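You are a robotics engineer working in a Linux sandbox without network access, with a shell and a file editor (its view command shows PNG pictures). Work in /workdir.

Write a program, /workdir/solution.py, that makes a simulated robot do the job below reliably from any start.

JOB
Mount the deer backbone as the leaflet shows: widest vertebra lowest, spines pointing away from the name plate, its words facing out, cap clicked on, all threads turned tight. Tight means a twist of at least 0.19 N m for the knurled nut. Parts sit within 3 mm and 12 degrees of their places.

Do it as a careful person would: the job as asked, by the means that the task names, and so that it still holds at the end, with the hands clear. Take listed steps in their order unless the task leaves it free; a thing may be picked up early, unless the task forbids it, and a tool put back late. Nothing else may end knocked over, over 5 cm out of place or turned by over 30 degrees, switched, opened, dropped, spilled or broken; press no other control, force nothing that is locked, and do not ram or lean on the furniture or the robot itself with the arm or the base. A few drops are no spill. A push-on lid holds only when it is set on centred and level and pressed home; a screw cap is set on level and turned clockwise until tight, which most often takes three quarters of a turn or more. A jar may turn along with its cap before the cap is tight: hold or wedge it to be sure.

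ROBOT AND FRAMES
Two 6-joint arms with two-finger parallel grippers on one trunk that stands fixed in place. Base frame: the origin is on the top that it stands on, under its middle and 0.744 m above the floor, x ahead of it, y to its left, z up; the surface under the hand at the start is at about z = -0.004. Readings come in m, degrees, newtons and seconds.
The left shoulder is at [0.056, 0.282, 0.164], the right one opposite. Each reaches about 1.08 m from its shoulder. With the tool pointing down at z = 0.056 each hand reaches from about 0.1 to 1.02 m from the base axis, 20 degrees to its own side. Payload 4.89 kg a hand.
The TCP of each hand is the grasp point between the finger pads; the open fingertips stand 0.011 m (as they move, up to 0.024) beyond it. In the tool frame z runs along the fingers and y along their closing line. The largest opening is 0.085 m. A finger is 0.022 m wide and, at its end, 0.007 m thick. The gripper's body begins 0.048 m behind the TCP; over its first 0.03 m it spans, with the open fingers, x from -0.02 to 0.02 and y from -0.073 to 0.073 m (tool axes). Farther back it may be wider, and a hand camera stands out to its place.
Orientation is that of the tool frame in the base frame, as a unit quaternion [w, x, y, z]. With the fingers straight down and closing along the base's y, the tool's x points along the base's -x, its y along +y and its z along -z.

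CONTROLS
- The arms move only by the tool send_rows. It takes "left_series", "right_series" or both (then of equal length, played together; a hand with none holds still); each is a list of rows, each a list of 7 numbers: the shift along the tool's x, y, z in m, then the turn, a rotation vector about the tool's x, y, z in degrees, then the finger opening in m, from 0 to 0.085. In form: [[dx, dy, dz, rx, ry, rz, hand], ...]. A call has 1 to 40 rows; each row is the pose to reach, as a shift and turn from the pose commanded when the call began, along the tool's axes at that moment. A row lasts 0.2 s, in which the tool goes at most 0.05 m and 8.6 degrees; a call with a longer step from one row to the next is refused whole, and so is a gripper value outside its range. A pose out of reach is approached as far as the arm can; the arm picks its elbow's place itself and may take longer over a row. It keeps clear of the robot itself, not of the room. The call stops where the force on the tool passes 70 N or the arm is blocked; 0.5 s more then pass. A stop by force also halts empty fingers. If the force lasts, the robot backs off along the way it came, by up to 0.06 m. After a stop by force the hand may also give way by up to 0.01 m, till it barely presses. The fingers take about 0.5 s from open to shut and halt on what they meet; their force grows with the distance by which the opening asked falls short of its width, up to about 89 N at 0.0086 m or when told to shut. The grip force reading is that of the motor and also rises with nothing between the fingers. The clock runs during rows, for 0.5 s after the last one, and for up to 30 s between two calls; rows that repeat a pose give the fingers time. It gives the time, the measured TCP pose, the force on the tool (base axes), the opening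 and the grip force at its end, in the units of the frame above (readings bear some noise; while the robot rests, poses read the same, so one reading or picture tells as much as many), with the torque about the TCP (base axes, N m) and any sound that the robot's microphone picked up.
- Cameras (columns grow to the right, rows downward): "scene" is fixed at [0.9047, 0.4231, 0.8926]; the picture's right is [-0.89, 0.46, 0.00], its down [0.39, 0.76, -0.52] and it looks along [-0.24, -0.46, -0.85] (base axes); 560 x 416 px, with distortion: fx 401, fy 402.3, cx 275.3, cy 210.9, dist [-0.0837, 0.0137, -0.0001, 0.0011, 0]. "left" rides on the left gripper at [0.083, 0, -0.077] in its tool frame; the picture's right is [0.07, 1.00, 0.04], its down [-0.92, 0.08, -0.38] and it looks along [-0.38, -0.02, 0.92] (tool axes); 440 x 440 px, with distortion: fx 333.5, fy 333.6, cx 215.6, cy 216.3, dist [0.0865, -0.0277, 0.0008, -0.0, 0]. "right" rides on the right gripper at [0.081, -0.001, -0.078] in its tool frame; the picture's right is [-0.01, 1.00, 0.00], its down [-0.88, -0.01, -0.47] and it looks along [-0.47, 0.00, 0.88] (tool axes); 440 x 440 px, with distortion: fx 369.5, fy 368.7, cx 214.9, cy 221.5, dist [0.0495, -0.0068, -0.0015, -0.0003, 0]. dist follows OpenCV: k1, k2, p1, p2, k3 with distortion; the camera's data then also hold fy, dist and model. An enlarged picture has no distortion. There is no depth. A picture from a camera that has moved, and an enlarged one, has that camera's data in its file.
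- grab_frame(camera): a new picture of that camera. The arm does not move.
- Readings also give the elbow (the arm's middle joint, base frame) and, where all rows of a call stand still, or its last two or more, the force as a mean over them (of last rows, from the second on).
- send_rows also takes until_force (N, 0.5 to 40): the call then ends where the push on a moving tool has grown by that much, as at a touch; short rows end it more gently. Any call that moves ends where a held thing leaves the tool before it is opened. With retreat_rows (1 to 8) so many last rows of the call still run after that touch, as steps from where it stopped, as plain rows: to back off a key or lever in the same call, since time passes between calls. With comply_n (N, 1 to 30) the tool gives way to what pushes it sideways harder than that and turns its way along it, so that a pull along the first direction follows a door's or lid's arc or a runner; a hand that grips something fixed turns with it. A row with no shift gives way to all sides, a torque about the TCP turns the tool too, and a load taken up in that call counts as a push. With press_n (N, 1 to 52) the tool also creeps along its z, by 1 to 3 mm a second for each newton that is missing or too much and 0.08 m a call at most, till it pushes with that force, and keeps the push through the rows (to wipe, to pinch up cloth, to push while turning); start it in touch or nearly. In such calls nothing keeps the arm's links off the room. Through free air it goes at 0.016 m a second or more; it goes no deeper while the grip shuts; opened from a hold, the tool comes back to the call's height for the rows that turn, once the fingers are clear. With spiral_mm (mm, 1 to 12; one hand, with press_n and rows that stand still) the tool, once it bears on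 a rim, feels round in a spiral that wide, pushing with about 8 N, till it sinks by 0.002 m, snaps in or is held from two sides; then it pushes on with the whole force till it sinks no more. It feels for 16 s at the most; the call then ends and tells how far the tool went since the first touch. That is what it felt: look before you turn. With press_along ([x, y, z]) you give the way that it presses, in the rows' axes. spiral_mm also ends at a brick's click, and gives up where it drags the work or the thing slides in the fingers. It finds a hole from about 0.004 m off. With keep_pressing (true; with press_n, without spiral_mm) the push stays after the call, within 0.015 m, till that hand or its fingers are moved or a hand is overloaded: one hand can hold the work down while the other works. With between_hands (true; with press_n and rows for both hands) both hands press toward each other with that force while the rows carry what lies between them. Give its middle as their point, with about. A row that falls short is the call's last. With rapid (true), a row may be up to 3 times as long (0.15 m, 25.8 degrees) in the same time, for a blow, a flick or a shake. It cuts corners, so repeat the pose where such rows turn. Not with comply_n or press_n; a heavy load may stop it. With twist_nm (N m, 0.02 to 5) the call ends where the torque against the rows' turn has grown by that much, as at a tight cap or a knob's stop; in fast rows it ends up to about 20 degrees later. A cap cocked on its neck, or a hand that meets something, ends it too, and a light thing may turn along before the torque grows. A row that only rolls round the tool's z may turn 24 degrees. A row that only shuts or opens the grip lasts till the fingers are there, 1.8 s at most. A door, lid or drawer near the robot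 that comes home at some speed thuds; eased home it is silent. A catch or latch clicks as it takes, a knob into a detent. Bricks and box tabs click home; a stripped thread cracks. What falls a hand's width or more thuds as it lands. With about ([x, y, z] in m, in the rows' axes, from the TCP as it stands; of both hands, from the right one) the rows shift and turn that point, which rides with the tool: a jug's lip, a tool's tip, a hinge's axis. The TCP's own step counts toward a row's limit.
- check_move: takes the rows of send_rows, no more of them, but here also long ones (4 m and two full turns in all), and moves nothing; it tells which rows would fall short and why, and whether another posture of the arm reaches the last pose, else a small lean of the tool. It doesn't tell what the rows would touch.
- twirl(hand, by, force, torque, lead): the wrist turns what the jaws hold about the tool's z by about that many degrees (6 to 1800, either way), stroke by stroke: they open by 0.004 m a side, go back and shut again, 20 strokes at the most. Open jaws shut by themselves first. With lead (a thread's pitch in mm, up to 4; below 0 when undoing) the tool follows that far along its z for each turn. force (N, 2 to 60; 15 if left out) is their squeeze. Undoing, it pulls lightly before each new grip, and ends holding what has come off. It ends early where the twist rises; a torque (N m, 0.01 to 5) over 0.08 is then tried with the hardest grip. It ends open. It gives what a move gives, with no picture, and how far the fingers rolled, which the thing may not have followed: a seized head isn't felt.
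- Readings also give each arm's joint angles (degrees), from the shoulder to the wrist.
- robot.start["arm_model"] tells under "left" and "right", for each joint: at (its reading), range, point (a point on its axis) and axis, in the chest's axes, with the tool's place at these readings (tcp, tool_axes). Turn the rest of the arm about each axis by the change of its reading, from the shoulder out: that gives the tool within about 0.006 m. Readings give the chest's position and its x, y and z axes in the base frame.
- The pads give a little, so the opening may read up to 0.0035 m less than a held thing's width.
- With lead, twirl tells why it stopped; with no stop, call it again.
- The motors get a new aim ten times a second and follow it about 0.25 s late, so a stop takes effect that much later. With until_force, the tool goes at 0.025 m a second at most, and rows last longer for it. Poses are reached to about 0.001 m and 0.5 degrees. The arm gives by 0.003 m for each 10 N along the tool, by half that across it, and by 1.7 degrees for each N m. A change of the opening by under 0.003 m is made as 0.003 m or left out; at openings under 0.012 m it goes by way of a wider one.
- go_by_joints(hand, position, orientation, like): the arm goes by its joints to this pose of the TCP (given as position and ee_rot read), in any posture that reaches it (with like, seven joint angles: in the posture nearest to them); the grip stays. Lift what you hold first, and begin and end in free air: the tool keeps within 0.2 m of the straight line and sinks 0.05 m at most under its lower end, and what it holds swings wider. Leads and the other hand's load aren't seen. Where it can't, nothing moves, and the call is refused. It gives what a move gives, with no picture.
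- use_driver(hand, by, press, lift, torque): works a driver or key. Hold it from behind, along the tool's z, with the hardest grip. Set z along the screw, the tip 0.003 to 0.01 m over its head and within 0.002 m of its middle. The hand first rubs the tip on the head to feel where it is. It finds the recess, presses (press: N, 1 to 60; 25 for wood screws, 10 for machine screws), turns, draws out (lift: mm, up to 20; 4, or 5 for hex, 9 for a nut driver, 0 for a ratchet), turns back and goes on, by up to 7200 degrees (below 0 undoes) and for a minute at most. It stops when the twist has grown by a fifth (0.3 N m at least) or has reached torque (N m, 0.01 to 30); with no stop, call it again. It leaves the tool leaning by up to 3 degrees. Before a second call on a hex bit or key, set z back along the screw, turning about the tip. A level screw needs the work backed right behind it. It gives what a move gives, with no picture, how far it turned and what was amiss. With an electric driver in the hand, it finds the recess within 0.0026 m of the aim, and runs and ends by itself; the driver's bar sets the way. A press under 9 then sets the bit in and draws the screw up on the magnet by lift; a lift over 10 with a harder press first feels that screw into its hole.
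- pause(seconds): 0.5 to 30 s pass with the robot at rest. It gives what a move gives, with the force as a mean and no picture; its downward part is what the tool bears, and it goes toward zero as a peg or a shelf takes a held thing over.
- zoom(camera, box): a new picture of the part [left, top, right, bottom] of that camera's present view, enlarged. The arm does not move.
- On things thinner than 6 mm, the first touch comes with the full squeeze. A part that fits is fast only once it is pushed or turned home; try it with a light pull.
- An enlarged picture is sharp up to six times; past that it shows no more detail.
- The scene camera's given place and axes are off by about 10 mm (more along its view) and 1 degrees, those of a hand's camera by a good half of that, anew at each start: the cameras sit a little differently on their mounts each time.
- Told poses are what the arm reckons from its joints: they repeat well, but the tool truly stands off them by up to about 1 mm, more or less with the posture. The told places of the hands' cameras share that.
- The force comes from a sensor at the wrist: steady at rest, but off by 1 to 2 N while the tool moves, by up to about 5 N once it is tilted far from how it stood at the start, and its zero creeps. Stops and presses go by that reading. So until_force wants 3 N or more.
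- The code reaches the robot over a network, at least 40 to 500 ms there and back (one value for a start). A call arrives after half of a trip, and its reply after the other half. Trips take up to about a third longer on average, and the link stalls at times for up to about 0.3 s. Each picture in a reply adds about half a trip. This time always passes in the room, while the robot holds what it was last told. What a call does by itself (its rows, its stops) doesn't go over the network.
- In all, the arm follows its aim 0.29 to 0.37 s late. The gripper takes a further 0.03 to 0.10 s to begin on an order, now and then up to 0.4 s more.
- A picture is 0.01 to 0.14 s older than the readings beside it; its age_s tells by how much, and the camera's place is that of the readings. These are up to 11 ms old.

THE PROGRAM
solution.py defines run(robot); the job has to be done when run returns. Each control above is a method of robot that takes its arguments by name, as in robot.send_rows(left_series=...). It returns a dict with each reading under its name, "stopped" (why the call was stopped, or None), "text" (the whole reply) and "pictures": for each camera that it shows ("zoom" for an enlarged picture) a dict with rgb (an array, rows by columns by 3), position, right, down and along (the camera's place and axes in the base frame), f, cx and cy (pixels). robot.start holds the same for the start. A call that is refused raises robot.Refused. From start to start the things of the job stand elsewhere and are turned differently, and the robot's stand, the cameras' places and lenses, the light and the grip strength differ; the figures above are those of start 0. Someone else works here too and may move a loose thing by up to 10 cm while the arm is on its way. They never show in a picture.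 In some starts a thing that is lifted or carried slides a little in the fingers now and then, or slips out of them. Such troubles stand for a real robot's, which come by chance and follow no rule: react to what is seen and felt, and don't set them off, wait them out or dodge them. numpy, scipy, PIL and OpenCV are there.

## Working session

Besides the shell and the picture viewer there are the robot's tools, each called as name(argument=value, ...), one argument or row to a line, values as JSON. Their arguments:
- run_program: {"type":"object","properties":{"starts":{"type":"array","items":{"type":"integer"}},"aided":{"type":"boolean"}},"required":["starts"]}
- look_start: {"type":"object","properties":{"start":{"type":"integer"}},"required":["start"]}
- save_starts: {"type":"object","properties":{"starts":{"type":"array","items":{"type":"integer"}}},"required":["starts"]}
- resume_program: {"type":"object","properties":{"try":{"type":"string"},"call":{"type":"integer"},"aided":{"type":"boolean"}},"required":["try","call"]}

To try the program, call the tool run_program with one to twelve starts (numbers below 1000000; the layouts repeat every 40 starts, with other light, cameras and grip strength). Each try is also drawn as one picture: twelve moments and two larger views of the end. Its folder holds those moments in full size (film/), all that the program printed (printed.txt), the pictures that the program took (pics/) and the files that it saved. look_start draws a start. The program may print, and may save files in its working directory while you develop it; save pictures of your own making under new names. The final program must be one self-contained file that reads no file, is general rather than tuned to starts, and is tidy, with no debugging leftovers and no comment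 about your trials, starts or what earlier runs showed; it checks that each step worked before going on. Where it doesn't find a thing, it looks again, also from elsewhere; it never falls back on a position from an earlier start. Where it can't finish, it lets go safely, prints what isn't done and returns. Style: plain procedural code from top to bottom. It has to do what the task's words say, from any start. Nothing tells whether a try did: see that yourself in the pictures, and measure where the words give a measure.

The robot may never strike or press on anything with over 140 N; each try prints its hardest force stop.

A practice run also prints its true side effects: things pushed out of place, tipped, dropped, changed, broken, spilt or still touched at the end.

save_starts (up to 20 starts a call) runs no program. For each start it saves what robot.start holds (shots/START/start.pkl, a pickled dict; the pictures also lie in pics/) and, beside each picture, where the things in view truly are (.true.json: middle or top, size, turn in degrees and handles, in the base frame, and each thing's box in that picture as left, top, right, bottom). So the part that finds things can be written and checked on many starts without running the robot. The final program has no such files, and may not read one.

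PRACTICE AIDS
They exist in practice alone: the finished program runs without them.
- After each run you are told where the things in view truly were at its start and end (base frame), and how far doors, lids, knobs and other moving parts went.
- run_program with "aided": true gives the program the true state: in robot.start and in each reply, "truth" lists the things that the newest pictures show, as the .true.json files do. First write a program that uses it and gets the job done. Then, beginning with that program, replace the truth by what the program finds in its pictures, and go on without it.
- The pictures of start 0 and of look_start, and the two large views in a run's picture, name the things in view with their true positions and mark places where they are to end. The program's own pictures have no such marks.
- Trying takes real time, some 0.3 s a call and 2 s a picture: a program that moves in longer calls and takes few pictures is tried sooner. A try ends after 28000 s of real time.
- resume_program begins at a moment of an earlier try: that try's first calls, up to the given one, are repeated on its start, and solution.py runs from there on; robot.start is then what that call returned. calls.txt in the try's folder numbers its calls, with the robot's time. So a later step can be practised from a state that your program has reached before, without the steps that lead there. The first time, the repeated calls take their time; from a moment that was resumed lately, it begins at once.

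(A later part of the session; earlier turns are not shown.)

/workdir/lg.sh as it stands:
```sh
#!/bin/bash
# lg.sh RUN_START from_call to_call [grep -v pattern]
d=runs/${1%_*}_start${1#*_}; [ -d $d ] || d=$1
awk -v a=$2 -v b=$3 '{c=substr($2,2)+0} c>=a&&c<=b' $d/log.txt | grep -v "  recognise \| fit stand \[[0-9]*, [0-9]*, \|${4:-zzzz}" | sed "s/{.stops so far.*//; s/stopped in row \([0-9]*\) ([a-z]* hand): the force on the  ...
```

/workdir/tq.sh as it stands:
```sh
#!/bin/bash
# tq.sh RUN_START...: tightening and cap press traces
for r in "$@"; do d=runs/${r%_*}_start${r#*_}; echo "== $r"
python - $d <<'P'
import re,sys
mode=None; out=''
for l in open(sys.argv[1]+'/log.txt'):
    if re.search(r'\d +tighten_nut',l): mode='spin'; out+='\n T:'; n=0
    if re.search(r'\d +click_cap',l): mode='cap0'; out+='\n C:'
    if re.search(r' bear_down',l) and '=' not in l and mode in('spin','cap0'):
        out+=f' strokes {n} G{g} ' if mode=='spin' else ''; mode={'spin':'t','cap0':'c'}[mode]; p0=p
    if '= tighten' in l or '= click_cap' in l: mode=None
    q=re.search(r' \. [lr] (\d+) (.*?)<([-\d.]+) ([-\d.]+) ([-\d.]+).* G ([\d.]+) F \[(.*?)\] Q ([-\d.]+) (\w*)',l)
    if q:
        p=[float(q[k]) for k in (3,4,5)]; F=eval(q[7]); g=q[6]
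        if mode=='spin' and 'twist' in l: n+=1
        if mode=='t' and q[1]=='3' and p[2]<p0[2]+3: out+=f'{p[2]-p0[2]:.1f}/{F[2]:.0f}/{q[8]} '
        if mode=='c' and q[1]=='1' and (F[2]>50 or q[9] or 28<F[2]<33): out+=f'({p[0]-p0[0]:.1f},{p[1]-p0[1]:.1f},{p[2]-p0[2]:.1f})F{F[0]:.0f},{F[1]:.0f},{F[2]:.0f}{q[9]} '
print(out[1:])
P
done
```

```bash
cd /workdir && ./lg.sh 020_50 493 570 "fit " | head -120
```

```text
 872.9 c493 = is_seated True
 872.9 c493 = try_mounting None
 872.9 c493 try_mounting nut
 872.9 c493 make_plan nut
 872.9 c493 = make_plan {cost=0.0005 hand=right grasp={g} spin=340}
 872.9 c493 look_closely right nut -144.4351
 877.9 c494 . r 10 <445.1 26.2 124.5 y-144.9 l158.2> g85.0/85.3 G 0.1 F [-0.5, -1.2, 0.9] Q 0.01 
 877.9 c495 = recognise [[0.6286 nut3 <410.7 -1.2 5.0 y3.4 l0.0>]]
 877.9 c495 = look_closely view223
 877.9 c495 make_plan nut
 877.9 c495 = make_plan {cost=0.0007 hand=right grasp={g} spin=340}
 877.9 c495 pick_up right nut {g} view223
 881.8 c496 . r 4 <411.3 -1.5 91.0 y-146.5 l180.0> g40.2/40.3 G 0.0 F [0.4, 0.4, 0.1] Q 0.03 
 883.9 c498 . r 4 <410.7 -1.0 66.6 y-144.1 l179.7> g40.2/40.3 G 0.2 F [-0.3, -0.1, 0.2] Q 0.04 
 886.4 c499 . r 8 {u4} <410.3 -0.8 35.5 y-144.1 l179.7> g40.2/40.3 G 0.0 F [-0.3, -0.2, 0.4] Q 0.04 
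 887.9 c500 . r 3 {u4} <411.2 -1.4 32.0 y-143.6 l179.8> g40.2/40.3 G 0.1 F [-0.4, -0.2, 0.3] Q 0.03 
 887.9 c500 measure_hold right nut <0.5 0.4 26.9 y-149.7 l179.8>
 887.9 c501 = measure_hold <1.0 0.2 26.4 y-148.8 l179.8>
 889.6 c502 . r 1 <411.1 -1.3 32.0 y-143.6 l179.8> g22.2/26.5 G 26.4 F [-0.4, 0.3, 0.9] Q 0.04 
 891.3 c503 . r 4 <410.7 -1.9 91.7 y-144.1 l179.9> g22.2/26.5 G 26.3 F [-0.4, -0.6, -1.1] Q 0.01 
 891.3 c503 = pick_up <1.0 -0.0 26.4 y-148.8 l179.8>
 891.3 c503 insert right nut {g} <1.0 -0.0 26.4 y-148.8 l179.8> 340
 891.3 c503 line_up right nut <1.0 -0.0 26.4 y-148.8 l179.8> 340
 893.5 c504 . l 4 <360.7 286.2 382.7 y-170.2 l179.8> g37.3/37.6 G 0.1 F [-1.4, -0.7, 0.1] Q 0.0 
 895.9 c505 . r 12 <520.8 -61.2 317.3 y-151.5 l179.6> g22.2/22.5 G 0.2 F [-1.0, 0.1, -0.2] Q 0.04 thud stopped in row 9 (right hand): the held thing left the tool; the comma 
 895.9 c505 TROUBLE stopped in row 9 (right hand): the held thing left the tool; the commanded pose is now the measured one
 895.9 c505 TROUBLE stopped in row 9 (right hand): the held thing left the tool; the commanded pose is now the measured one
 897.2 c506 . r 1 <520.9 -61.1 317.2 y-151.5 l179.7> g40.2/40.3 G 0.0 F [-1.1, 0.2, 0.1] Q 0.03 
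 898.9 c507 . r 4 <520.8 -61.0 377.4 y-151.5 l179.7> g40.2/40.3 G 0.0 F [-0.5, -0.1, -0.5] Q 0.02 
 898.9 c507 TROUBLE stopped in row 9 (right hand): the held thing left the tool; the commanded pose is now the measured one
 898.9 c507 try_mounting nut
 898.9 c507 search nut
 901.5 c508 . r 7 <296.1 -191.3 384.2 y-155.9 l179.6> g40.2/40.3 G 0.1 F [-0.1, 0.1, 0.0] Q 0.01 
 904.4 c509 . l 10 <558.8 -35.9 399.1 y-139.9 l158.0> g85.0/84.8 G 0.0 F [-1.4, -0.7, 0.3] Q 0.05 
 904.4 c510 scan view226 [0.5206, -0.0611, 0.005] [nut]
 904.4 c511 = recognise [[0.1851 bone3 <468.3 8.5 -2.0 y16.8 l0.0>] [0.2817 disc3 <469.3 9.2 16.6 y0.1 l0.0>] [0.6065 nut3 <466.3 11.3 1.2 y59.1 l6.6>] [0.1353 cap3 <475.8 13.3 19.7 y-98.2 l
 904.4 c511 = scan None
 904.4 c511 = search [view226]
 904.4 c511 make_plan nut
 904.4 c511 = make_plan {cost=2.7517 hand=right grasp={g} spin=280}
 904.4 c511 look_closely right nut -61.1355
 910.0 c512 . l 11 <295.9 191.9 663.4 y-137.9 l179.7> g85.0/84.8 G 0.1 F [-1.4, -0.6, -0.3] Q -0.03 
 914.3 c513 . r 17 <445.0 47.5 121.6 y-61.2 l157.9> g85.0/85.3 G 0.1 F [-0.8, 0.2, -0.6] Q 0.07 
 914.3 c514 = recognise [[0.6257 nut3 <466.8 9.4 1.4 y89.1 l3.9>]]
 914.3 c514 = look_closely view228
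 914.3 c514 make_plan nut
 914.3 c514 = make_plan {cost=1.6021 hand=right grasp={g} spin=60}
 914.3 c514 pick_up right nut {g} view228
 919.8 c515 . r 15 <470.6 7.1 91.9 y-157.0 l176.0> g40.2/40.3 G 0.1 F [-0.8, -0.3, 0.0] Q 0.03 
 921.9 c517 . r 4 <468.1 9.1 66.5 y-154.1 l179.8> g40.2/40.3 G 0.0 F [-0.5, 0.3, 0.3] Q 0.04 
 924.4 c518 . r 8 {u4} <468.0 9.1 36.3 y-154.1 l179.8> g40.2/40.3 G 0.1 F [-0.3, -0.1, 0.3] Q 0.04 
 926.1 c519 . r 4 {u4} <468.1 9.2 31.6 y-154.1 l179.8> g40.2/40.3 G 0.0 F [-0.5, -0.2, 0.6] Q 0.03 
 926.1 c519 measure_hold right nut <0.3 0.1 30.1 y119.9 l179.8>
 926.1 c520 = measure_hold <0.4 -0.4 29.8 y120.9 l179.8>
 927.8 c521 . r 1 <468.0 9.2 31.6 y-154.1 l179.7> g22.2/26.5 G 27.2 F [-0.4, -0.1, 0.7] Q 0.02 
 929.5 c522 . r 4 <467.6 8.8 91.5 y-154.1 l179.7> g22.2/26.5 G 27.4 F [-0.3, -0.3, -1.3] Q 0.01 
 929.5 c522 = pick_up <0.4 0.0 29.8 y120.9 l179.8>
 929.5 c522 insert right nut {g} <0.4 0.0 29.8 y120.9 l179.8> 60
 929.5 c522 line_up right nut <0.4 0.0 29.8 y120.9 l179.8> 60
 933.2 c523 . r 12 <600.0 -108.4 297.1 y-165.7 l179.6> g22.2/26.5 G 27.6 F [-1.0, 0.1, -0.9] Q 0.03 
 933.2 c523 measure_hold right nut <0.4 0.0 29.8 y120.9 l179.8>
 933.2 c524 = measure_hold <0.5 0.3 29.3 y121.1 l179.8>
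 933.2 c524 measure_stand right [0.5722, -0.1152, 0.2384] 0.0250 [[nut <599.6 -108.4 267.8 y73.2 l0.2>]]
 933.2 c526 = measure_stand None
 933.2 c526 = line_up [<573.4 -115.6 282.8 y-165.8 l179.8> <0.5 0.3 29.3 y121.1 l179.8>]
 933.2 c526 thread right nut {g} <0.5 0.3 29.3 y121.1 l179.8> <573.4 -115.6 282.8 y-165.8 l179.8> 0.0010
 936.0 c527 . r 2 <572.8 -114.8 294.9 y-165.6 l179.9> g22.2/26.5 G 26.8 F [-0.2, -0.1, -0.8] Q 0.03 
 937.4 c528 . r 2 <573.9 -115.5 285.6 y-165.6 l180.0> g22.2/26.5 G 27.1 F [-0.3, -0.3, -0.4] Q 0.03 
 938.5 c529 . r 1 <573.8 -115.5 285.7 y-165.6 l180.0> g22.2/26.5 G 27.1 F [-0.4, -0.3, -0.1] Q 0.05 
 939.6 c530 . r 1 <573.1 -116.3 285.5 y-165.6 l180.0> g22.2/26.5 G 27.8 F [-0.3, -0.1, -0.2] Q 0.04 
 940.6 c531 . r 1 <573.0 -114.8 285.1 y-165.6 l180.0> g22.2/26.5 G 26.9 F [-0.4, -0.4, 0.0] Q 0.05 
 941.8 c532 . r 1 <573.0 -116.0 285.5 y-165.6 l180.0> g22.2/26.5 G 27.1 F [-0.2, 0.0, -0.3] Q 0.05 
 942.9 c533 . r 1 <573.0 -115.9 285.4 y-165.6 l180.0> g22.2/26.5 G 27.2 F [-0.6, 0.1, -0.3] Q 0.04 
 946.0 c534 . r 11 {u6} <573.2 -115.3 277.0 y-166.2 l179.6> g22.2/26.5 G 27.1 F [-1.6, -0.6, -0.4] Q 0.05 
 948.3 c535 . r 7 {u6} <573.4 -115.6 260.8 y-166.2 l179.5> g22.2/26.5 G 27.4 F [-0.2, -0.3, -0.4] Q 0.05 
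 948.3 c535 measure_hold right nut <0.5 0.3 29.3 y121.1 l179.8>
 948.3 c536 = measure_hold None
 948.3 c536 = thread False
 951.8 c537 . r 11 <573.3 -115.8 303.2 y-166.2 l179.5> g22.2/26.5 G 27.4 F [-0.5, -0.2, -1.4] Q 0.03 
 951.8 c537 line_up right nut <0.5 0.3 29.3 y121.1 l179.8> 60
 953.4 c538 . r 3 <600.7 -108.8 296.5 y-165.7 l180.0> g22.2/26.5 G 27.2 F [-0.4, -0.4, -0.2] Q 0.03 
 953.4 c538 measure_hold right nut <0.5 0.3 29.3 y121.1 l179.8>
 953.4 c539 = measure_hold <0.3 0.1 29.3 y121.3 l179.8>
 953.4 c539 measure_stand right [0.5729, -0.1155, 0.2385] 0.0250 [[nut <600.4 -108.8 267.2 y72.9 l0.2>]]
 953.4 c541 = measure_stand None
 953.4 c541 = line_up [<573.8 -115.3 282.8 y-165.6 l179.8> <0.3 0.1 29.3 y121.3 l179.8>]
 953.4 c541 thread right nut {g} <0.3 0.1 29.3 y121.3 l179.8> <573.8 -115.3 282.8 y-165.6 l179.8> 0.0013
 956.2 c542 . r 2 <573.7 -114.8 294.9 y-165.7 l180.0> g22.2/26.5 G 27.6 F [-0.3, 0.1, -0.7] Q 0.02 
 957.5 c543 . r 2 <574.0 -115.1 285.4 y-165.7 l180.0> g22.2/26.5 G 27.1 F [-0.5, -0.5, -0.3] Q 0.03 
 958.6 c544 . r 1 <574.0 -115.1 285.2 y-165.7 l180.0> g22.2/26.5 G 26.9 F [-0.7, -0.5, -0.3] Q 0.03 
 959.6 c545 . r 1 <574.0 -115.1 285.2 y-165.7 l180.0> g22.2/26.5 G 27.5 F [-0.5, -0.3, -0.1] Q 0.03 
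 960.8 c546 . r 1 <573.3 -115.8 285.0 y-165.7 l180.0> g22.2/26.5 G 27.6 F [-0.3, 0.0, -0.2] Q 0.04 
 961.8 c547 . r 1 <573.8 -115.2 284.8 y-165.7 l180.0> g22.2/26.5 G 27.1 F [-0.7, 0.1, -0.5] Q 0.04 
 964.9 c548 . r 11 {u6} <573.8 -115.2 276.6 y-165.7 l179.9> g22.2/26.5 G 27.3 F [-1.4, -0.7, -0.5] Q 0.03 
 967.2 c549 . r 7 {u6} <573.6 -115.4 261.5 y-165.2 l179.6> g22.2/26.5 G 27.0 F [-0.6, -0.1, 0.0] Q 0.04 
 967.2 c549 measure_hold right nut <0.3 0.1 29.3 y121.3 l179.8>
 967.2 c550 = measure_hold None
 967.2 c550 = thread False
 970.7 c551 . r 11 <573.5 -115.3 302.5 y-165.2 l179.6> g22.2/26.5 G 27.4 F [-0.3, -0.1, -1.4] Q 0.01 
 970.7 c551 line_up right nut <0.3 0.1 29.3 y121.3 l179.8> 60
 972.4 c552 . r 3 <600.7 -108.8 296.8 y-165.7 l179.6> g22.2/26.5 G 26.8 F [-0.4, -0.3, -0.7] Q 0.06 
 972.4 c552 measure_hold right nut <0.3 0.1 29.3 y121.3 l179.8>
 972.4 c553 = measure_hold <0.3 0.3 29.8 y122.0 l179.8>
 972.4 c553 measure_stand right [0.5735, -0.1153, 0.2385] 0.0250 [[nut <600.5 -108.7 267.0 y72.3 l0.2>]]
 972.4 c555 = measure_stand None
 972.4 c555 = line_up [<573.9 -115.4 283.2 y-165.0 l179.8> <0.3 0.3 29.8 y122.0 l179.8>]
 972.4 c555 thread right nut {g} <0.3 0.3 29.8 y122.0 l179.8> <573.9 -115.4 283.2 y-165.0 l179.8> 0.0020
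 975.1 c556 . r 2 <574.0 -115.3 295.0 y-165.2 l179.6> g22.2/26.5 G 26.8 F [-0.1, 0.1, -0.5] Q 0.02 
 976.4 c557 . r 2 <573.9 -115.2 285.9 y-164.7 l179.6> g22.2/26.5 G 26.8 F [-0.4, -0.1, -0.5] Q 0.05 
 979.5 c558 . r 11 {u6} <573.8 -115.3 277.1 y-164.7 l179.6> g22.2/26.5 G 27.3 F [-0.6, 0.0, 0.1] Q 0.04 
 981.8 c559 . r 7 {u6} <574.0 -115.5 261.3 y-164.9 l179.7> g22.2/26.5 G 27.1 F [-0.2, 0.0, -0.5] Q 0.05 
 981.8 c559 measure_hold right nut <0.3 0.3 29.8 y122.0 l179.8>
 981.8 c560 = measure_hold <0.2 0.4 29.3 y122.2 l179.8>
 983.5 c561 . r 1 <574.0 -115.4 261.4 y-164.9 l179.8> g40.2/39.9 G 0.1 F [-0.5, -0.3, 0.4] Q 0.05 
 983.5 c561 = thread True
 985.0 c562 . r 3 <573.9 -115.4 303.1 y-164.9 l179.8> g40.2/39.9 G 0.0 F [-0.7, -0.4, -0.8] Q 0.01 
 985.0 c562 = insert None
 985.0 c562 is_seated right nut
 988.2 c564 . r 8 <533.6 -177.4 356.6 y-122.2 l152.0> g40.2/39.9 G 0.1 F [0.0, 0.7, -1.1] Q 0.01 
 994.0 c566 . r 21 <577.5 -40.9 356.6 y88.0 l152.1> g40.2/39.9 G 0.0 F [-1.2, -1.2, -0.7] Q 0.11 
```

```bash
cd /workdir && ./tq.sh 020_91 020_49 020_84; ./lg.sh 020_91 434 470 "fit " | cut -c1-150
```

```text
== 020_91
 T: strokes 6 G31.8 -0.1/10/0.13 -0.1/10/0.19 -0.2/11/0.19 -0.2/10/0.21 -0.6/10/0.21 -1.7/8/0.15 -2.3/7/-0.01 -3.1/5/0.05 -3.4/5/0.14 -3.4/5/-0.14 
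 T: strokes 1 G31.4 -3.3/10/0.13 -4.1/10/0.24 -4.2/9/0.04 -3.3/-3/0.01 
 T: strokes 1 G32.1 -0.7/6/0.09 -1.3/5/-0.02 -1.5/4/0.17 -1.7/3/0.18 -1.8/4/0.19 -2.0/4/0.18 -2.1/4/0.16 -2.2/4/0.18 -2.3/4/0.18 -2.4/2/0.18 -2.4/3/0.15 -2.5/3/0.13 -2.5/3/0.15 -2.5/3/0.17 -2.5/3/0.17 -2.6/3/0.15 -2.6/3/0.03 
 T: strokes 1 G32.1 -1.1/10/0.08 -1.6/8/0.19 -1.8/7/0.2 -2.0/7/0.22 -2.0/5/0.12 -2.3/6/0.18 -2.6/6/0.19 -2.9/5/0.13 -3.5/5/0.14 -3.8/4/0.03 -3.8/4/-0.06 
 T: strokes 1 G31.4 -0.4/4/0.08 -0.6/2/0.15 -0.7/3/0.22 -0.7/3/0.19 -0.7/3/0.19 -0.8/3/0.2 -0.8/3/-0.05 
 C:(1.1,-0.6,-0.9)F-1,-1,30 (1.0,-1.3,-1.9)F-3,-0,40snap 
== 020_49
 T: strokes 8 G33.0 -0.5/9/0.16 -0.7/9/0.21 -0.9/9/0.19 -1.0/9/0.27 -1.1/9/0.3 -1.2/7/0.04 
 C:(-0.2,-0.2,-1.8)F-2,0,17snap 
== 020_84
 T: strokes 6 G92.2 -0.1/18/0.13 -0.1/18/0.11 -0.1/19/0.15 -0.1/18/0.22 -0.1/18/0.25 -0.1/19/0.28 -0.1/18/-0.15 -0.1/1/-0.06 
 C:(0.3,-0.4,-1.4)F0,-3,10snap 
 679.2 c434 = is_seated True
 679.2 c434 = try_mounting None
 679.2 c434 tighten_nut 0.2700 0.3300
 679.2 c434 hover_over_rod 0.0351 0.0450 -164.0000
 681.2 c435 . r 4 <360.1 -286.7 383.7 y-110.7 l179.8> g69.2/69.2 G 0.1 F [-0.2, -0.1, 0.2] Q 0.0 
 686.5 c436 . l 23 <548.9 -47.1 289.0 y-48.4 l179.8> g85.0/85.3 G 0.0 F [-0.4, -0.9, -0.2] Q 0.01 
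 686.5 c436 measure_stand left [0.5488, -0.0474, 0.2286] 0.0250
 686.5 c438 = measure_stand None
 686.5 c438 = hover_over_rod left
 688.3 c439 . l 3 <548.5 -47.9 270.2 y-48.5 l179.8> g35.1/35.6 G 0.0 F [0.2, -0.6, -0.3] Q 0.01 
 690.3 c440 . l 7 {u4} <548.8 -48.1 245.2 y-48.5 l179.8> g35.1/35.6 G 0.2 F [0.1, -0.7, -0.3] Q 0.01 
 691.2 c441 . l 1 <548.8 -48.1 245.4 y-48.5 l179.8> g35.1/35.6 G 0.0 F [0.0, -0.6, -0.5] Q 0.01 
 692.5 c442 . l 1 <548.9 -48.0 245.5 y-48.0 l179.7> g21.1/26.0 G 21.1 F [-0.1, 0.0, 2.4] Q 0.02 
 697.2 c443 . l 16 {'twist_nm': 0.07} <549.0 -48.0 244.8 y-16.0 l179.8> g21.1/26.0 G 21.5 F [0.2, -1.1, -0.3] Q -0.01 
 698.3 c444 . l 1 <549.0 -48.0 244.8 y-16.0 l179.8> g35.1/35.2 G 0.0 F [0.2, -0.6, -0.3] Q 0.01 
 702.2 c445 . l 16 <548.8 -48.1 244.9 y-48.5 l179.8> g35.1/35.2 G 0.0 F [0.1, -0.6, -0.1] Q 0.02 
 703.1 c446 . l 1 <548.8 -48.0 244.8 y-48.7 l179.8> g35.1/35.2 G 0.1 F [0.0, -0.4, -0.4] Q 0.02 
 704.2 c447 . l 1 <548.9 -47.9 245.0 y-48.7 l179.8> g21.1/25.6 G 20.5 F [0.4, -0.4, 0.1] Q 0.03 
 709.3 c448 . l 16 {'twist_nm': 0.07} <547.8 -47.2 244.4 y-16.4 l179.9> g21.1/25.6 G 21.1 F [0.9, -1.1, -2.9] Q 0.0 
 711.2 c449 . l 1 <548.2 -47.4 245.0 y-16.4 l179.6> g35.1/34.8 G 0.1 F [0.0, -0.8, -0.5] Q 0.0 
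 715.2 c450 . l 16 <548.6 -47.6 244.8 y-48.3 l179.9> g35.1/34.8 G 0.0 F [0.0, -0.4, -0.2] Q 0.0 
 716.1 c451 . l 1 <548.6 -47.6 244.8 y-48.3 l179.9> g35.1/34.8 G 0.1 F [-0.2, -0.6, -0.3] Q 0.0 
 717.9 c452 . l 1 <548.6 -47.7 244.9 y-48.4 l179.7> g21.1/25.6 G 19.4 F [0.2, -0.5, -0.2] Q 0.0 
 723.4 c453 . l 16 {'twist_nm': 0.07} <548.3 -47.3 244.3 y-16.3 l179.7> g21.1/25.2 G 18.6 F [-0.2, -0.8, -3.2] Q 0.01 
 725.4 c454 . l 1 <548.5 -47.7 245.3 y-16.3 l179.9> g35.1/35.6 G 0.2 F [-0.2, -0.5, -0.3] Q 0.01 
 729.2 c455 . l 16 <548.4 -47.5 244.9 y-48.1 l179.8> g35.1/35.6 G 0.0 F [-0.1, -0.8, -0.4] Q 0.02 
 730.1 c456 . l 1 <548.4 -47.5 244.8 y-48.2 l179.8> g35.1/35.6 G 0.0 F [0.0, -0.6, -0.3] Q 0.01 
 731.5 c457 . l 1 <548.4 -47.5 244.9 y-48.2 l179.9> g21.1/25.2 G 18.6 F [0.4, -0.5, -0.2] Q 0.02 
 737.0 c458 . l 16 {'twist_nm': 0.07} <548.3 -47.0 244.4 y-15.9 l179.9> g21.1/25.2 G 18.9 F [0.2, -1.3, -2.7] Q 0.02 
 738.9 c459 . l 1 <548.9 -47.6 245.3 y-16.4 l179.9> g35.1/35.6 G 0.0 F [0.3, -0.6, -0.2] Q 0.01 
 742.8 c460 . l 16 <548.3 -47.9 244.8 y-48.2 l179.8> g35.1/35.6 G 0.0 F [0.4, -0.4, -0.3] Q 0.01 
 743.7 c461 . l 1 <548.3 -47.9 244.8 y-48.2 l179.8> g35.1/35.6 G 0.0 F [0.7, -0.5, -0.3] Q 0.01 
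 745.0 c462 . l 1 <548.3 -47.9 245.0 y-48.1 l179.7> g21.1/25.2 G 18.2 F [0.3, -0.5, -0.6] Q 0.03 
 749.7 c463 . l 16 {'twist_nm': 0.07} <548.5 -47.9 244.4 y-16.2 l179.9> g21.1/25.2 G 18.5 F [0.3, 0.3, -0.2] Q 0.01 
 751.6 c464 . l 1 <548.5 -47.9 245.3 y-16.2 l179.9> g35.1/35.6 G 0.0 F [-0.2, -0.6, -0.7] Q 0.01 
 755.5 c465 . l 16 <548.5 -47.9 245.2 y-48.4 l179.7> g35.1/35.6 G 0.0 F [-0.2, -0.4, -0.5] Q 0.01 
 756.4 c466 . l 1 <548.5 -47.8 245.2 y-48.4 l179.7> g35.1/35.6 G 0.1 F [-0.3, -0.6, -0.5] Q 0.02 
 758.3 c467 . l 1 <548.4 -47.9 245.3 y-48.4 l179.7> g21.1/25.2 G 18.5 F [0.0, -0.3, -0.4] Q 0.02 
 762.1 c468 . l 16 {'twist_nm': 0.07} <548.3 -48.3 244.5 y21.6 l180.0> g21.1/25.2 G 18.4 F [-0.7, 0.3, -0.4] Q -0.06 stopped in row 15 (left hand): th
 763.4 c469 . l 3 <548.4 -48.4 244.6 y16.3 l179.9> g21.1/25.2 G 18.2 F [0.5, -0.6, -0.3] Q 0.09 
 764.4 c470 . l 1 <548.4 -48.4 244.6 y16.2 l179.9> g35.1/35.6 G 0.0 F [0.2, -0.5, -0.4] Q 0.01 
```

```bash
cd /workdir && ./lg.sh 020_91 468 612 "zzzz" | grep -v "= hover\|= measure\| measure_\|hover_" | cut -c1-150
```

```text
 762.1 c468 . l 16 {'twist_nm': 0.07} <548.3 -48.3 244.5 y21.6 l180.0> g21.1/25.2 G 18.4 F [-0.7, 0.3, -0.4] Q -0.06 stopped in row 15 (left hand): th
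 763.4 c469 . l 3 <548.4 -48.4 244.6 y16.3 l179.9> g21.1/25.2 G 18.2 F [0.5, -0.6, -0.3] Q 0.09 
 764.4 c470 . l 1 <548.4 -48.4 244.6 y16.2 l179.9> g35.1/35.6 G 0.0 F [0.2, -0.5, -0.4] Q 0.01 
 768.1 c471 . l 15 <548.4 -48.3 244.4 y-48.4 l179.9> g35.1/35.6 G 0.1 F [0.3, -0.6, -0.4] Q 0.01 
 769.2 c472 . l 1 <548.4 -48.3 244.4 y-48.4 l179.7> g0.0/25.6 G 31.8 F [0.4, -0.6, -0.3] Q 0.01 
 769.2 c472 bear_down left 10.4940 -0.4000 0.0015
 770.1 c473 . l 1 <548.4 -48.3 244.4 y-48.4 l179.9> g0.0/25.6 G 31.7 F [-0.1, -0.7, 2.4] Q 0.03 
 771.0 c474 . l 1 <548.4 -48.3 244.4 y-48.4 l179.9> g0.0/25.6 G 31.6 F [-0.7, 0.1, 6.5] Q 0.05 
 771.8 c475 . l 1 <548.4 -48.3 244.4 y-48.3 l179.7> g0.0/25.6 G 31.6 F [-1.7, 0.7, 10.4] Q 0.08 
 771.8 c475 = bear_down None
 773.1 c476 . l 3 <548.4 -48.4 244.3 y-54.0 l179.7> g0.0/25.6 G 31.6 F [-1.8, 0.6, 10.2] Q 0.13 
 774.4 c477 . l 3 <548.5 -48.4 244.3 y-60.3 l179.9> g0.0/25.6 G 31.8 F [-1.1, 0.5, 10.0] Q 0.19 
 775.7 c478 . l 3 <548.5 -48.4 244.2 y-66.0 l179.7> g0.0/25.6 G 31.4 F [-1.8, 0.6, 10.7] Q 0.19 
 777.0 c479 . l 3 <548.7 -48.5 244.2 y-71.8 l179.5> g0.0/25.6 G 31.5 F [-1.1, 0.3, 10.5] Q 0.21 
 778.2 c480 . l 3 <549.0 -48.6 243.8 y-77.9 l179.7> g0.0/25.6 G 31.7 F [-1.4, 0.1, 9.9] Q 0.21 
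 779.5 c481 . l 3 <549.1 -48.7 242.7 y-84.2 l179.6> g0.0/26.0 G 31.8 F [-1.4, 0.1, 8.3] Q 0.15 
 780.8 c482 . l 3 <548.9 -48.4 242.1 y-90.5 l179.7> g0.0/26.0 G 32.2 F [-0.7, -0.3, 6.8] Q -0.01 
 782.1 c483 . l 3 <549.0 -48.7 241.3 y-96.5 l179.7> g0.0/25.6 G 31.9 F [-0.9, -0.4, 5.4] Q 0.05 
 783.4 c484 . l 3 <548.9 -48.9 241.0 y-102.2 l179.6> g0.0/25.2 G 31.8 F [-0.6, -0.2, 5.2] Q 0.14 
 784.7 c485 . l 3 <549.0 -48.9 241.0 y-101.8 l179.6> g0.0/25.2 G 31.9 F [-0.7, 0.0, 4.9] Q -0.14 
 785.7 c486 . l 2 <548.5 -48.6 241.6 y-101.4 l179.7> g0.0/25.2 G 31.1 F [-0.2, -0.6, -2.5] Q 0.0 
 786.8 c487 . l 1 <548.6 -48.7 245.0 y-101.4 l179.7> g46.1/46.4 G 0.1 F [-0.2, -0.4, -0.2] Q 0.01 
 788.1 c488 . l 3 <548.6 -48.7 289.4 y-101.4 l179.7> g46.1/46.4 G 0.0 F [0.1, -0.7, -0.7] Q 0.01 
 788.1 c488 = tighten_nut None
 788.1 c488 tighten_nut 0.2500 0.5000
 788.1 c488 search stand
 789.7 c489 . l 4 <555.0 -4.2 392.3 y-100.0 l158.0> g85.0/85.3 G 0.1 F [0.9, 0.3, 0.2] Q -0.07 
 789.7 c490 scan view164 [0.5486, -0.0477, 0.0053] [stand]
 789.7 c491 = recognise [[0.7256 stand3 <548.5 -47.6 5.5 y76.1 l0.0>]]
 789.7 c491 = scan None
 789.7 c491 = search [view164]
 794.2 c492 . l 9 <548.3 -47.2 288.6 y-48.2 l179.9> g85.0/85.3 G 0.0 F [0.2, -0.3, -0.2] Q 0.01 
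 794.2 c494 fit stand [166, 167] <548.5 -47.6 5.3 y76.1 l0.0> -> <548.9 -48.1 5.3 y76.2 l0.0> [0.69 0.69]
 794.2 c494 fit stand [166] <548.9 -48.1 5.3 y76.2 l0.0> -> <548.8 -48.2 5.3 y76.2 l0.0> [0.73]
 796.0 c495 . l 3 <548.4 -48.6 270.2 y-48.2 l179.5> g35.1/35.6 G 0.1 F [-0.2, -0.3, 0.1] Q 0.03 
 798.1 c496 . l 7 {u4} <549.0 -48.0 245.0 y-48.2 l179.7> g35.1/35.6 G 0.0 F [-0.2, -0.5, 0.2] Q 0.01 
 799.0 c497 . l 1 <549.0 -48.0 245.1 y-48.7 l179.8> g35.1/35.6 G 0.0 F [-0.1, -0.6, 0.3] Q 0.01 
 800.2 c498 . l 1 <549.0 -48.1 245.2 y-48.7 l179.8> g21.1/25.6 G 21.3 F [0.0, -0.4, 0.3] Q 0.02 
 801.1 c499 . l 16 {'twist_nm': 0.07} <548.9 -48.0 244.9 y-49.5 l179.9> g21.1/25.2 G 17.5 F [0.3, -0.3, -0.4] Q -0.11 stopped in row 2 (left hand): th
 802.4 c500 . l 3 <548.9 -47.9 244.9 y-55.4 l179.9> g21.1/25.2 G 16.5 F [0.5, -0.4, 0.1] Q 0.14 
 803.5 c501 . l 1 <548.9 -47.9 244.8 y-55.8 l179.9> g35.1/35.6 G 0.1 F [0.1, -0.4, 0.1] Q 0.01 
 804.8 c502 . l 3 <548.9 -47.9 244.8 y-48.3 l179.9> g35.1/35.6 G 0.1 F [0.1, -0.6, 0.1] Q 0.01 
 805.9 c503 . l 1 <548.9 -47.9 245.0 y-48.3 l179.9> g0.0/25.6 G 31.4 F [0.2, -0.5, 0.3] Q 0.0 
 805.9 c503 bear_down left 15.7000 0.1000 0.0015
 806.8 c504 . l 1 <548.9 -47.9 245.0 y-48.4 l179.9> g0.0/25.6 G 31.3 F [-0.5, -0.4, 4.5] Q -0.01 
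 807.7 c505 . l 1 <548.9 -47.9 244.9 y-48.4 l179.8> g0.0/25.6 G 31.9 F [-0.7, 0.0, 8.5] Q -0.01 
 808.5 c506 . l 1 <548.9 -47.9 244.9 y-48.4 l179.7> g0.0/25.6 G 31.9 F [-1.9, 0.8, 12.2] Q -0.03 
 809.4 c507 . l 1 <549.0 -48.0 244.7 y-48.5 l179.7> g0.0/25.6 G 32.2 F [-2.0, 1.0, 13.8] Q -0.09 
 810.3 c508 . l 1 <549.2 -48.4 243.3 y-48.6 l179.6> g0.0/25.6 G 31.7 F [-1.6, 0.9, 13.9] Q -0.12 
 810.3 c508 = bear_down None
 811.5 c509 . l 3 <549.5 -48.6 241.7 y-54.0 l179.7> g0.0/25.2 G 31.9 F [-1.0, -0.1, 10.1] Q 0.13 
 812.8 c510 . l 3 <549.4 -48.4 240.9 y-59.9 l179.7> g0.0/25.6 G 31.9 F [-1.2, 0.3, 10.4] Q 0.24 
 814.1 c511 . l 3 <549.2 -48.3 240.8 y-59.3 l179.5> g0.0/25.6 G 31.6 F [1.1, -1.3, 9.4] Q 0.04 
 815.4 c512 . l 3 <548.9 -47.9 241.7 y-59.5 l179.8> g0.0/25.6 G 31.6 F [0.0, -0.3, -2.9] Q 0.01 
 816.5 c513 . l 1 <548.7 -48.1 244.8 y-59.5 l179.8> g46.1/46.4 G 0.1 F [0.0, -0.5, -0.6] Q -0.01 
 817.7 c514 . l 3 <548.7 -47.9 290.0 y-59.5 l179.8> g46.1/46.4 G 0.2 F [0.1, -0.4, -0.8] Q 0.0 
 817.7 c514 = tighten_nut None
 817.7 c514 tighten_nut 0.2300 0.2200
 817.7 c514 search stand
 819.3 c515 . l 4 <525.0 -10.7 391.4 y-60.0 l158.2> g85.0/85.3 G 0.1 F [0.0, -0.5, -0.8] Q -0.03 
 819.3 c516 scan view168 [0.5488, -0.0482, 0.0053] [stand]
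 819.3 c517 = recognise [[0.7166 stand3 <548.0 -47.1 5.4 y61.7 l0.0>]]
 819.3 c517 = scan None
 819.3 c517 = search [view168]
 823.0 c518 . l 5 <548.0 -47.5 289.1 y-48.2 l179.6> g85.0/85.3 G 0.1 F [0.1, -0.5, -0.1] Q 0.01 
 823.0 c520 fit stand [170, 171] <548.0 -47.1 5.3 y61.7 l0.0> -> <547.8 -47.3 5.1 y61.7 l0.0> [0.71 0.65]
 823.0 c520 fit stand [170] <547.8 -47.3 5.1 y61.7 l0.0> -> <547.9 -47.4 5.2 y61.6 l0.0> [0.77]
 824.9 c521 . l 3 <548.3 -47.6 270.2 y-48.2 l179.8> g35.1/35.6 G 0.0 F [-0.1, -0.2, -0.2] Q 0.02 
 826.9 c522 . l 7 {u4} <548.2 -47.4 244.4 y-48.2 l179.8> g35.1/35.6 G 0.1 F [-0.1, -0.8, -0.2] Q 0.02 
 827.8 c523 . l 1 <548.1 -47.7 245.6 y-48.2 l179.8> g35.1/35.6 G 0.1 F [0.0, -0.6, -0.3] Q 0.01 
 829.1 c524 . l 1 <548.4 -47.6 245.9 y-48.2 l179.7> g21.1/26.0 G 20.9 F [0.2, -0.2, 2.2] Q 0.0 
 830.1 c525 . l 16 {'twist_nm': 0.07} <547.8 -46.9 245.1 y-59.8 l179.7> g21.1/25.2 G 18.2 F [0.0, -0.8, -0.2] Q -0.12 stopped in row 3 (left hand): th
 831.4 c526 . l 3 <547.8 -46.9 245.1 y-65.6 l179.7> g21.1/25.2 G 18.2 F [0.3, -0.9, -0.3] Q 0.11 
 832.5 c527 . l 1 <547.8 -46.8 245.1 y-65.6 l179.7> g35.1/35.6 G 0.0 F [0.4, -0.8, -0.5] Q 0.0 
 833.8 c528 . l 3 <547.9 -46.7 246.1 y-48.3 l179.7> g35.1/35.6 G 0.0 F [0.1, -0.9, -0.5] Q 0.01 
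 834.8 c529 . l 1 <547.9 -46.8 246.1 y-48.3 l179.7> g0.0/26.0 G 32.1 F [0.4, -0.8, 0.0] Q 0.01 
 834.8 c529 bear_down left 7.0620 -0.5000 0.0015
 835.7 c530 . l 1 <547.9 -46.8 246.1 y-48.3 l179.7> g0.0/26.0 G 31.5 F [-0.3, -0.5, 4.1] Q 0.02 
 836.6 c531 . l 1 <547.9 -46.8 246.1 y-48.3 l179.7> g0.0/26.0 G 31.8 F [-1.0, 0.0, 8.4] Q 0.02 
 836.6 c531 = bear_down None
 837.9 c532 . l 3 <548.0 -47.0 245.4 y-53.9 l179.7> g0.0/26.0 G 32.2 F [-1.1, -0.1, 5.9] Q 0.09 
 839.1 c533 . l 3 <548.2 -47.0 244.8 y-60.2 l179.7> g0.0/25.6 G 31.5 F [-0.1, -0.6, 5.0] Q -0.02 
 840.4 c534 . l 3 <548.3 -46.9 244.6 y-65.8 l179.7> g0.0/25.2 G 31.5 F [0.2, -0.4, 3.6] Q 0.17 
 841.7 c535 . l 3 <548.5 -47.0 244.4 y-72.0 l179.6> g0.0/25.2 G 31.6 F [0.4, -0.4, 3.4] Q 0.18 
 843.0 c536 . l 3 <548.3 -46.6 244.3 y-77.9 l179.8> g0.0/25.2 G 32.1 F [-1.0, -0.4, 4.1] Q 0.19 
 844.2 c537 . l 3 <548.3 -46.8 244.1 y-83.7 l179.7> g0.0/25.6 G 31.8 F [0.0, -0.5, 3.6] Q 0.18 
 845.5 c538 . l 3 <548.0 -47.0 244.0 y-90.0 l179.8> g0.0/25.6 G 31.3 F [-1.1, -0.1, 4.5] Q 0.16 
 846.8 c539 . l 3 <548.4 -47.2 243.9 y-95.9 l179.9> g0.0/25.6 G 32.6 F [-0.4, -0.3, 4.1] Q 0.18 
 848.1 c540 . l 3 <548.1 -46.8 243.8 y-101.8 l179.8> g0.0/25.6 G 31.8 F [0.3, 0.0, 4.3] Q 0.18 
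 849.4 c541 . l 3 <548.3 -46.9 243.7 y-108.0 l179.8> g0.0/25.6 G 32.3 F [-0.4, -0.5, 2.5] Q 0.18 
 850.7 c542 . l 3 <548.4 -46.9 243.7 y-113.8 l179.7> g0.0/25.6 G 31.6 F [-0.2, -0.1, 2.7] Q 0.15 
 852.0 c543 . l 3 <548.4 -46.9 243.6 y-119.8 l179.7> g0.0/25.6 G 31.8 F [0.0, -0.2, 2.8] Q 0.13 
 853.2 c544 . l 3 <548.4 -46.8 243.6 y-125.9 l179.7> g0.0/25.6 G 32.3 F [0.0, 0.0, 2.9] Q 0.15 
 854.5 c545 . l 3 <548.5 -46.7 243.6 y-132.0 l179.8> g0.0/25.6 G 32.2 F [-0.4, -0.6, 2.8] Q 0.17 
 855.8 c546 . l 3 <548.5 -46.6 243.6 y-137.9 l179.8> g0.0/25.6 G 31.4 F [0.0, -0.2, 2.8] Q 0.17 
 857.1 c547 . l 3 <548.5 -46.6 243.5 y-143.9 l179.8> g0.0/25.6 G 31.2 F [0.1, 0.0, 2.8] Q 0.15 
 858.4 c548 . l 3 <548.4 -46.7 243.5 y-143.5 l179.9> g0.0/25.6 G 31.5 F [1.2, 1.9, 2.7] Q 0.03 
 860.3 c549 . l 2 <548.4 -46.9 244.6 y-143.4 l179.7> g0.0/25.6 G 31.7 F [0.2, -0.5, -3.4] Q 0.01 
 862.3 c550 . l 1 <548.2 -46.7 245.5 y-143.4 l179.7> g46.1/46.4 G 0.0 F [0.2, -0.5, -0.2] Q 0.01 
 863.5 c551 . l 3 <548.1 -46.8 291.0 y-143.4 l179.8> g46.1/46.4 G 0.1 F [0.0, -0.6, -0.3] Q 0.01 
 863.5 c551 = tighten_nut None
 863.5 c551 tighten_nut 0.2100 0.3300
 863.5 c551 search stand
 865.2 c552 . l 4 <580.4 -18.0 391.0 y-140.0 l158.2> g85.0/85.3 G 0.0 F [1.3, 1.2, -0.3] Q 0.0 
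 865.2 c553 scan view172 [0.5479, -0.0474, 0.0053] [stand]
 865.2 c554 = recognise [[0.6421 stand3 <548.5 -46.4 5.7 y-19.2 l0.0>]]
 865.2 c554 = scan None
 865.2 c554 = search [view172]
 870.7 c555 . l 14 <548.2 -46.8 288.6 y-48.3 l179.8> g85.0/85.3 G 0.0 F [0.1, -0.3, 0.0] Q 0.02 
 870.7 c557 fit stand [174, 175] <548.5 -46.4 5.3 y-19.2 l0.0> -> <548.2 -46.8 5.3 y-19.2 l0.0> [0.58 0.62]
 870.7 c557 fit stand [174] <548.2 -46.8 5.3 y-19.2 l0.0> -> <548.1 -47.0 5.3 y-19.2 l0.0> [0.66]
 873.1 c558 . l 3 <548.0 -46.6 270.0 y-48.3 l179.8> g35.1/35.6 G 0.0 F [0.2, -0.5, 0.1] Q 0.01 
 875.2 c559 . l 7 {u4} <548.2 -47.1 245.0 y-48.3 l179.8> g35.1/35.6 G 0.1 F [0.2, -0.4, -0.2] Q 0.02 
 876.1 c560 . l 1 <548.2 -47.2 245.2 y-48.3 l179.8> g35.1/35.6 G 0.0 F [0.3, -0.2, -0.2] Q 0.02 
 877.4 c561 . l 1 <548.1 -47.1 245.1 y-48.3 l179.8> g21.1/25.2 G 18.4 F [0.2, -0.2, -0.1] Q -0.01 
 878.3 c562 . l 16 {'twist_nm': 0.07} <548.1 -47.1 244.7 y-50.6 l179.7> g21.1/25.2 G 19.2 F [-0.2, 0.1, -0.1] Q -0.11 stopped in row 2 (left hand): th
 879.5 c563 . l 3 <548.0 -47.0 244.6 y-55.8 l179.7> g21.1/25.2 G 18.3 F [-0.2, -0.3, 0.1] Q 0.11 
 880.6 c564 . l 1 <548.0 -47.0 244.6 y-56.3 l179.8> g35.1/35.6 G 0.0 F [-0.2, -0.3, -0.2] Q 0.02 
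 881.9 c565 . l 3 <548.0 -47.0 244.6 y-48.2 l179.7> g35.1/35.6 G 0.1 F [0.0, 0.0, -0.3] Q 0.01 
 883.0 c566 . l 1 <548.0 -47.0 244.7 y-48.2 l179.7> g0.0/25.6 G 32.1 F [-0.2, 0.0, 0.4] Q 0.0 
 883.0 c566 bear_down left 10.5930 -0.3000 0.0015
 883.9 c567 . l 1 <548.0 -47.0 244.7 y-48.2 l179.8> g0.0/25.6 G 32.2 F [-0.7, 0.4, 4.1] Q 0.0 
 884.7 c568 . l 1 <548.0 -47.0 244.7 y-48.3 l179.8> g0.0/25.6 G 31.5 F [-1.3, 0.8, 8.5] Q -0.02 
 885.6 c569 . l 1 <548.0 -47.0 244.7 y-48.3 l179.7> g0.0/25.6 G 31.6 F [-1.4, 0.8, 8.2] Q -0.02 
 886.5 c570 . l 1 <548.0 -47.0 244.7 y-48.3 l179.7> g0.0/25.6 G 31.4 F [-2.0, 1.3, 10.2] Q -0.03 
 886.5 c570 = bear_down None
 887.8 c571 . l 3 <548.4 -46.9 243.6 y-53.7 l179.5> g0.0/25.2 G 31.6 F [-1.8, 0.5, 9.5] Q 0.08 
 889.1 c572 . l 3 <548.9 -47.1 243.1 y-59.6 l179.6> g0.0/25.2 G 31.4 F [1.3, -1.8, 7.8] Q 0.19 
 890.4 c573 . l 3 <548.7 -47.0 242.9 y-65.6 l179.7> g0.0/25.6 G 31.8 F [-0.5, 1.2, 7.0] Q 0.2 
 891.6 c574 . l 3 <548.4 -46.7 242.7 y-71.4 l179.5> g0.0/25.6 G 31.4 F [-0.3, -0.6, 7.1] Q 0.22 
 892.9 c575 . l 3 <548.4 -47.2 242.7 y-73.9 l179.5> g0.0/25.6 G 31.8 F [1.3, -0.7, 5.4] Q 0.12 
 894.2 c576 . l 3 <548.5 -47.1 242.4 y-79.7 l179.4> g0.0/25.6 G 32.2 F [-0.1, 0.0, 5.5] Q 0.18 
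 895.5 c577 . l 3 <548.9 -46.8 242.1 y-85.9 l179.5> g0.0/25.6 G 32.0 F [0.1, -0.4, 5.5] Q 0.19 
 896.7 c578 . l 3 <548.7 -46.7 241.8 y-91.7 l179.6> g0.0/26.0 G 31.7 F [1.9, -0.2, 5.4] Q 0.13 
 898.0 c579 . l 3 <548.8 -47.0 241.2 y-97.9 l179.5> g0.0/26.0 G 31.3 F [-0.9, -0.3, 5.0] Q 0.14 
 899.3 c580 . l 3 <548.7 -46.8 240.9 y-104.0 l179.7> g0.0/26.0 G 31.5 F [0.2, 2.1, 3.6] Q 0.03 
 900.5 c581 . l 3 <548.5 -47.4 240.9 y-103.3 l179.7> g0.0/26.0 G 31.7 F [-0.8, -0.5, 3.6] Q -0.06 
 901.6 c582 . l 2 <547.8 -46.9 241.8 y-103.2 l179.9> g0.0/26.0 G 31.8 F [0.4, -0.1, -2.8] Q 0.0 
 902.7 c583 . l 1 <547.8 -47.1 245.1 y-103.2 l179.9> g46.1/45.6 G 0.1 F [0.1, -0.4, -0.3] Q 0.01 
 904.0 c584 . l 3 <547.8 -46.9 289.8 y-103.2 l179.9> g46.1/46.0 G 0.1 F [0.1, -0.3, -0.5] Q 0.0 
 904.0 c584 = tighten_nut None
 904.0 c584 tighten_nut 0.2000 0.1500
 904.0 c584 search stand
 905.6 c585 . l 4 <554.5 -2.8 392.1 y-100.0 l157.9> g85.0/85.3 G 0.1 F [0.8, 0.6, -0.5] Q -0.05 
 905.6 c586 scan view176 [0.5481, -0.047, 0.0053] [stand]
 905.6 c587 = recognise [[0.6878 stand3 <547.5 -46.8 5.8 y-48.6 l0.0>]]
 905.6 c587 = scan None
 905.6 c587 = search [view176]
 909.9 c588 . l 9 <547.9 -46.7 288.8 y-48.2 l179.7> g85.0/85.3 G 0.0 F [-0.3, -0.3, -0.2] Q 0.02 
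 909.9 c590 fit stand [178, 179] <547.5 -46.8 5.3 y-48.6 l0.0> -> <548.1 -47.2 5.5 y-48.6 l0.0> [0.73 0.64]
 909.9 c590 fit stand [178] <548.1 -47.2 5.5 y-48.6 l0.0> -> <547.9 -47.2 5.5 y-48.6 l0.0> [0.76]
 911.7 c591 . l 3 <547.7 -46.7 270.6 y-48.2 l179.8> g35.1/34.8 G 0.1 F [0.0, -0.4, -0.1] Q 0.02 
 913.8 c592 . l 7 {u4} <547.7 -47.2 244.6 y-48.1 l179.7> g35.1/34.8 G 0.0 F [-0.2, -0.6, 0.3] Q 0.02 
 914.9 c593 . l 1 <547.8 -47.2 244.8 y-48.1 l179.7> g35.1/34.8 G 0.1 F [-0.2, -0.6, 0.0] Q 0.01 
 916.1 c594 . l 1 <547.8 -46.9 245.3 y-48.7 l180.0> g21.1/25.2 G 18.0 F [-0.4, 0.0, 0.0] Q -0.13 
 917.0 c595 . l 16 {'twist_nm': 0.07} <547.8 -46.8 244.8 y-52.2 l180.0> g21.1/25.2 G 19.1 F [0.5, -1.9, -0.8] Q -0.08 stopped in row 2 (left hand): th
 919.2 c596 . l 3 <547.8 -46.9 244.8 y-57.4 l180.0> g21.1/25.2 G 18.3 F [-0.5, -0.7, -0.3] Q 0.09 
 921.3 c597 . l 1 <547.9 -47.0 245.2 y-57.4 l180.0> g35.1/35.6 G 0.0 F [-0.1, -0.7, -0.2] Q 0.01 
 922.6 c598 . l 3 <547.9 -47.0 245.2 y-48.3 l180.0> g35.1/35.6 G 0.1 F [-0.2, -0.3, -0.3] Q 0.0 
 923.7 c599 . l 1 <547.9 -47.0 245.3 y-48.4 l180.0> g0.0/25.6 G 31.4 F [0.1, 0.2, -0.1] Q 0.0 
 923.7 c599 bear_down left 4.7100 -0.3000 0.0015
 924.6 c600 . l 1 <547.9 -47.0 245.3 y-48.4 l180.0> g0.0/25.6 G 32.0 F [-0.6, 0.1, 3.9] Q -0.01 
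 924.6 c600 = bear_down None
 925.9 c601 . l 3 <548.0 -47.1 244.9 y-54.3 l179.7> g0.0/25.2 G 31.6 F [-0.7, -0.1, 3.7] Q 0.08 
 927.1 c602 . l 3 <547.9 -47.2 244.7 y-60.2 l179.7> g0.0/25.2 G 31.8 F [-0.9, -0.2, 2.3] Q 0.15 
 928.4 c603 . l 3 <547.9 -47.2 244.6 y-66.1 l179.9> g0.0/25.2 G 31.8 F [-0.3, -0.6, 2.7] Q 0.22 
 929.7 c604 . l 3 <547.9 -47.2 244.6 y-68.0 l179.9> g0.0/25.2 G 32.0 F [-0.1, -0.4, 2.9] Q 0.19 
 930.9 c605 . l 3 <548.0 -47.1 244.6 y-74.1 l179.8> g0.0/25.2 G 31.9 F [0.2, -0.8, 2.7] Q 0.19 
 932.2 c606 . l 3 <548.0 -47.0 244.5 y-80.0 l179.8> g0.0/25.2 G 32.2 F [0.2, -0.4, 2.7] Q 0.2 
 933.5 c607 . l 3 <548.0 -47.0 244.5 y-79.7 l179.9> g0.0/25.2 G 31.4 F [0.1, -0.7, 2.8] Q -0.05 
 935.2 c608 . l 1 <548.0 -47.0 244.5 y-79.4 l179.9> g0.0/25.2 G 31.8 F [0.3, -0.6, 0.0] Q -0.03 
 937.2 c609 . l 1 <548.0 -47.0 245.4 y-79.4 l179.9> g46.1/46.4 G 0.0 F [-0.3, -0.5, -0.5] Q 0.0 
 938.5 c610 . l 3 <548.0 -47.1 290.0 y-79.4 l179.9> g46.1/46.4 G 0.0 F [-0.1, -0.5, -0.5] Q 0.0 
 938.5 c611 fit nut [180] <547.9 -47.2 215.7 y-48.6 l0.0> -> <547.7 -46.6 216.3 y-48.6 l0.0> [0.66]
 938.5 c611 = tighten_nut None
 938.5 c611 try_mounting cap
 938.5 c611 search stand
 940.2 c612 . l 4 <538.1 -3.3 391.6 y-80.2 l158.1> g85.0/85.3 G 0.1 F [0.5, 0.0, -0.5] Q -0.06 
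```

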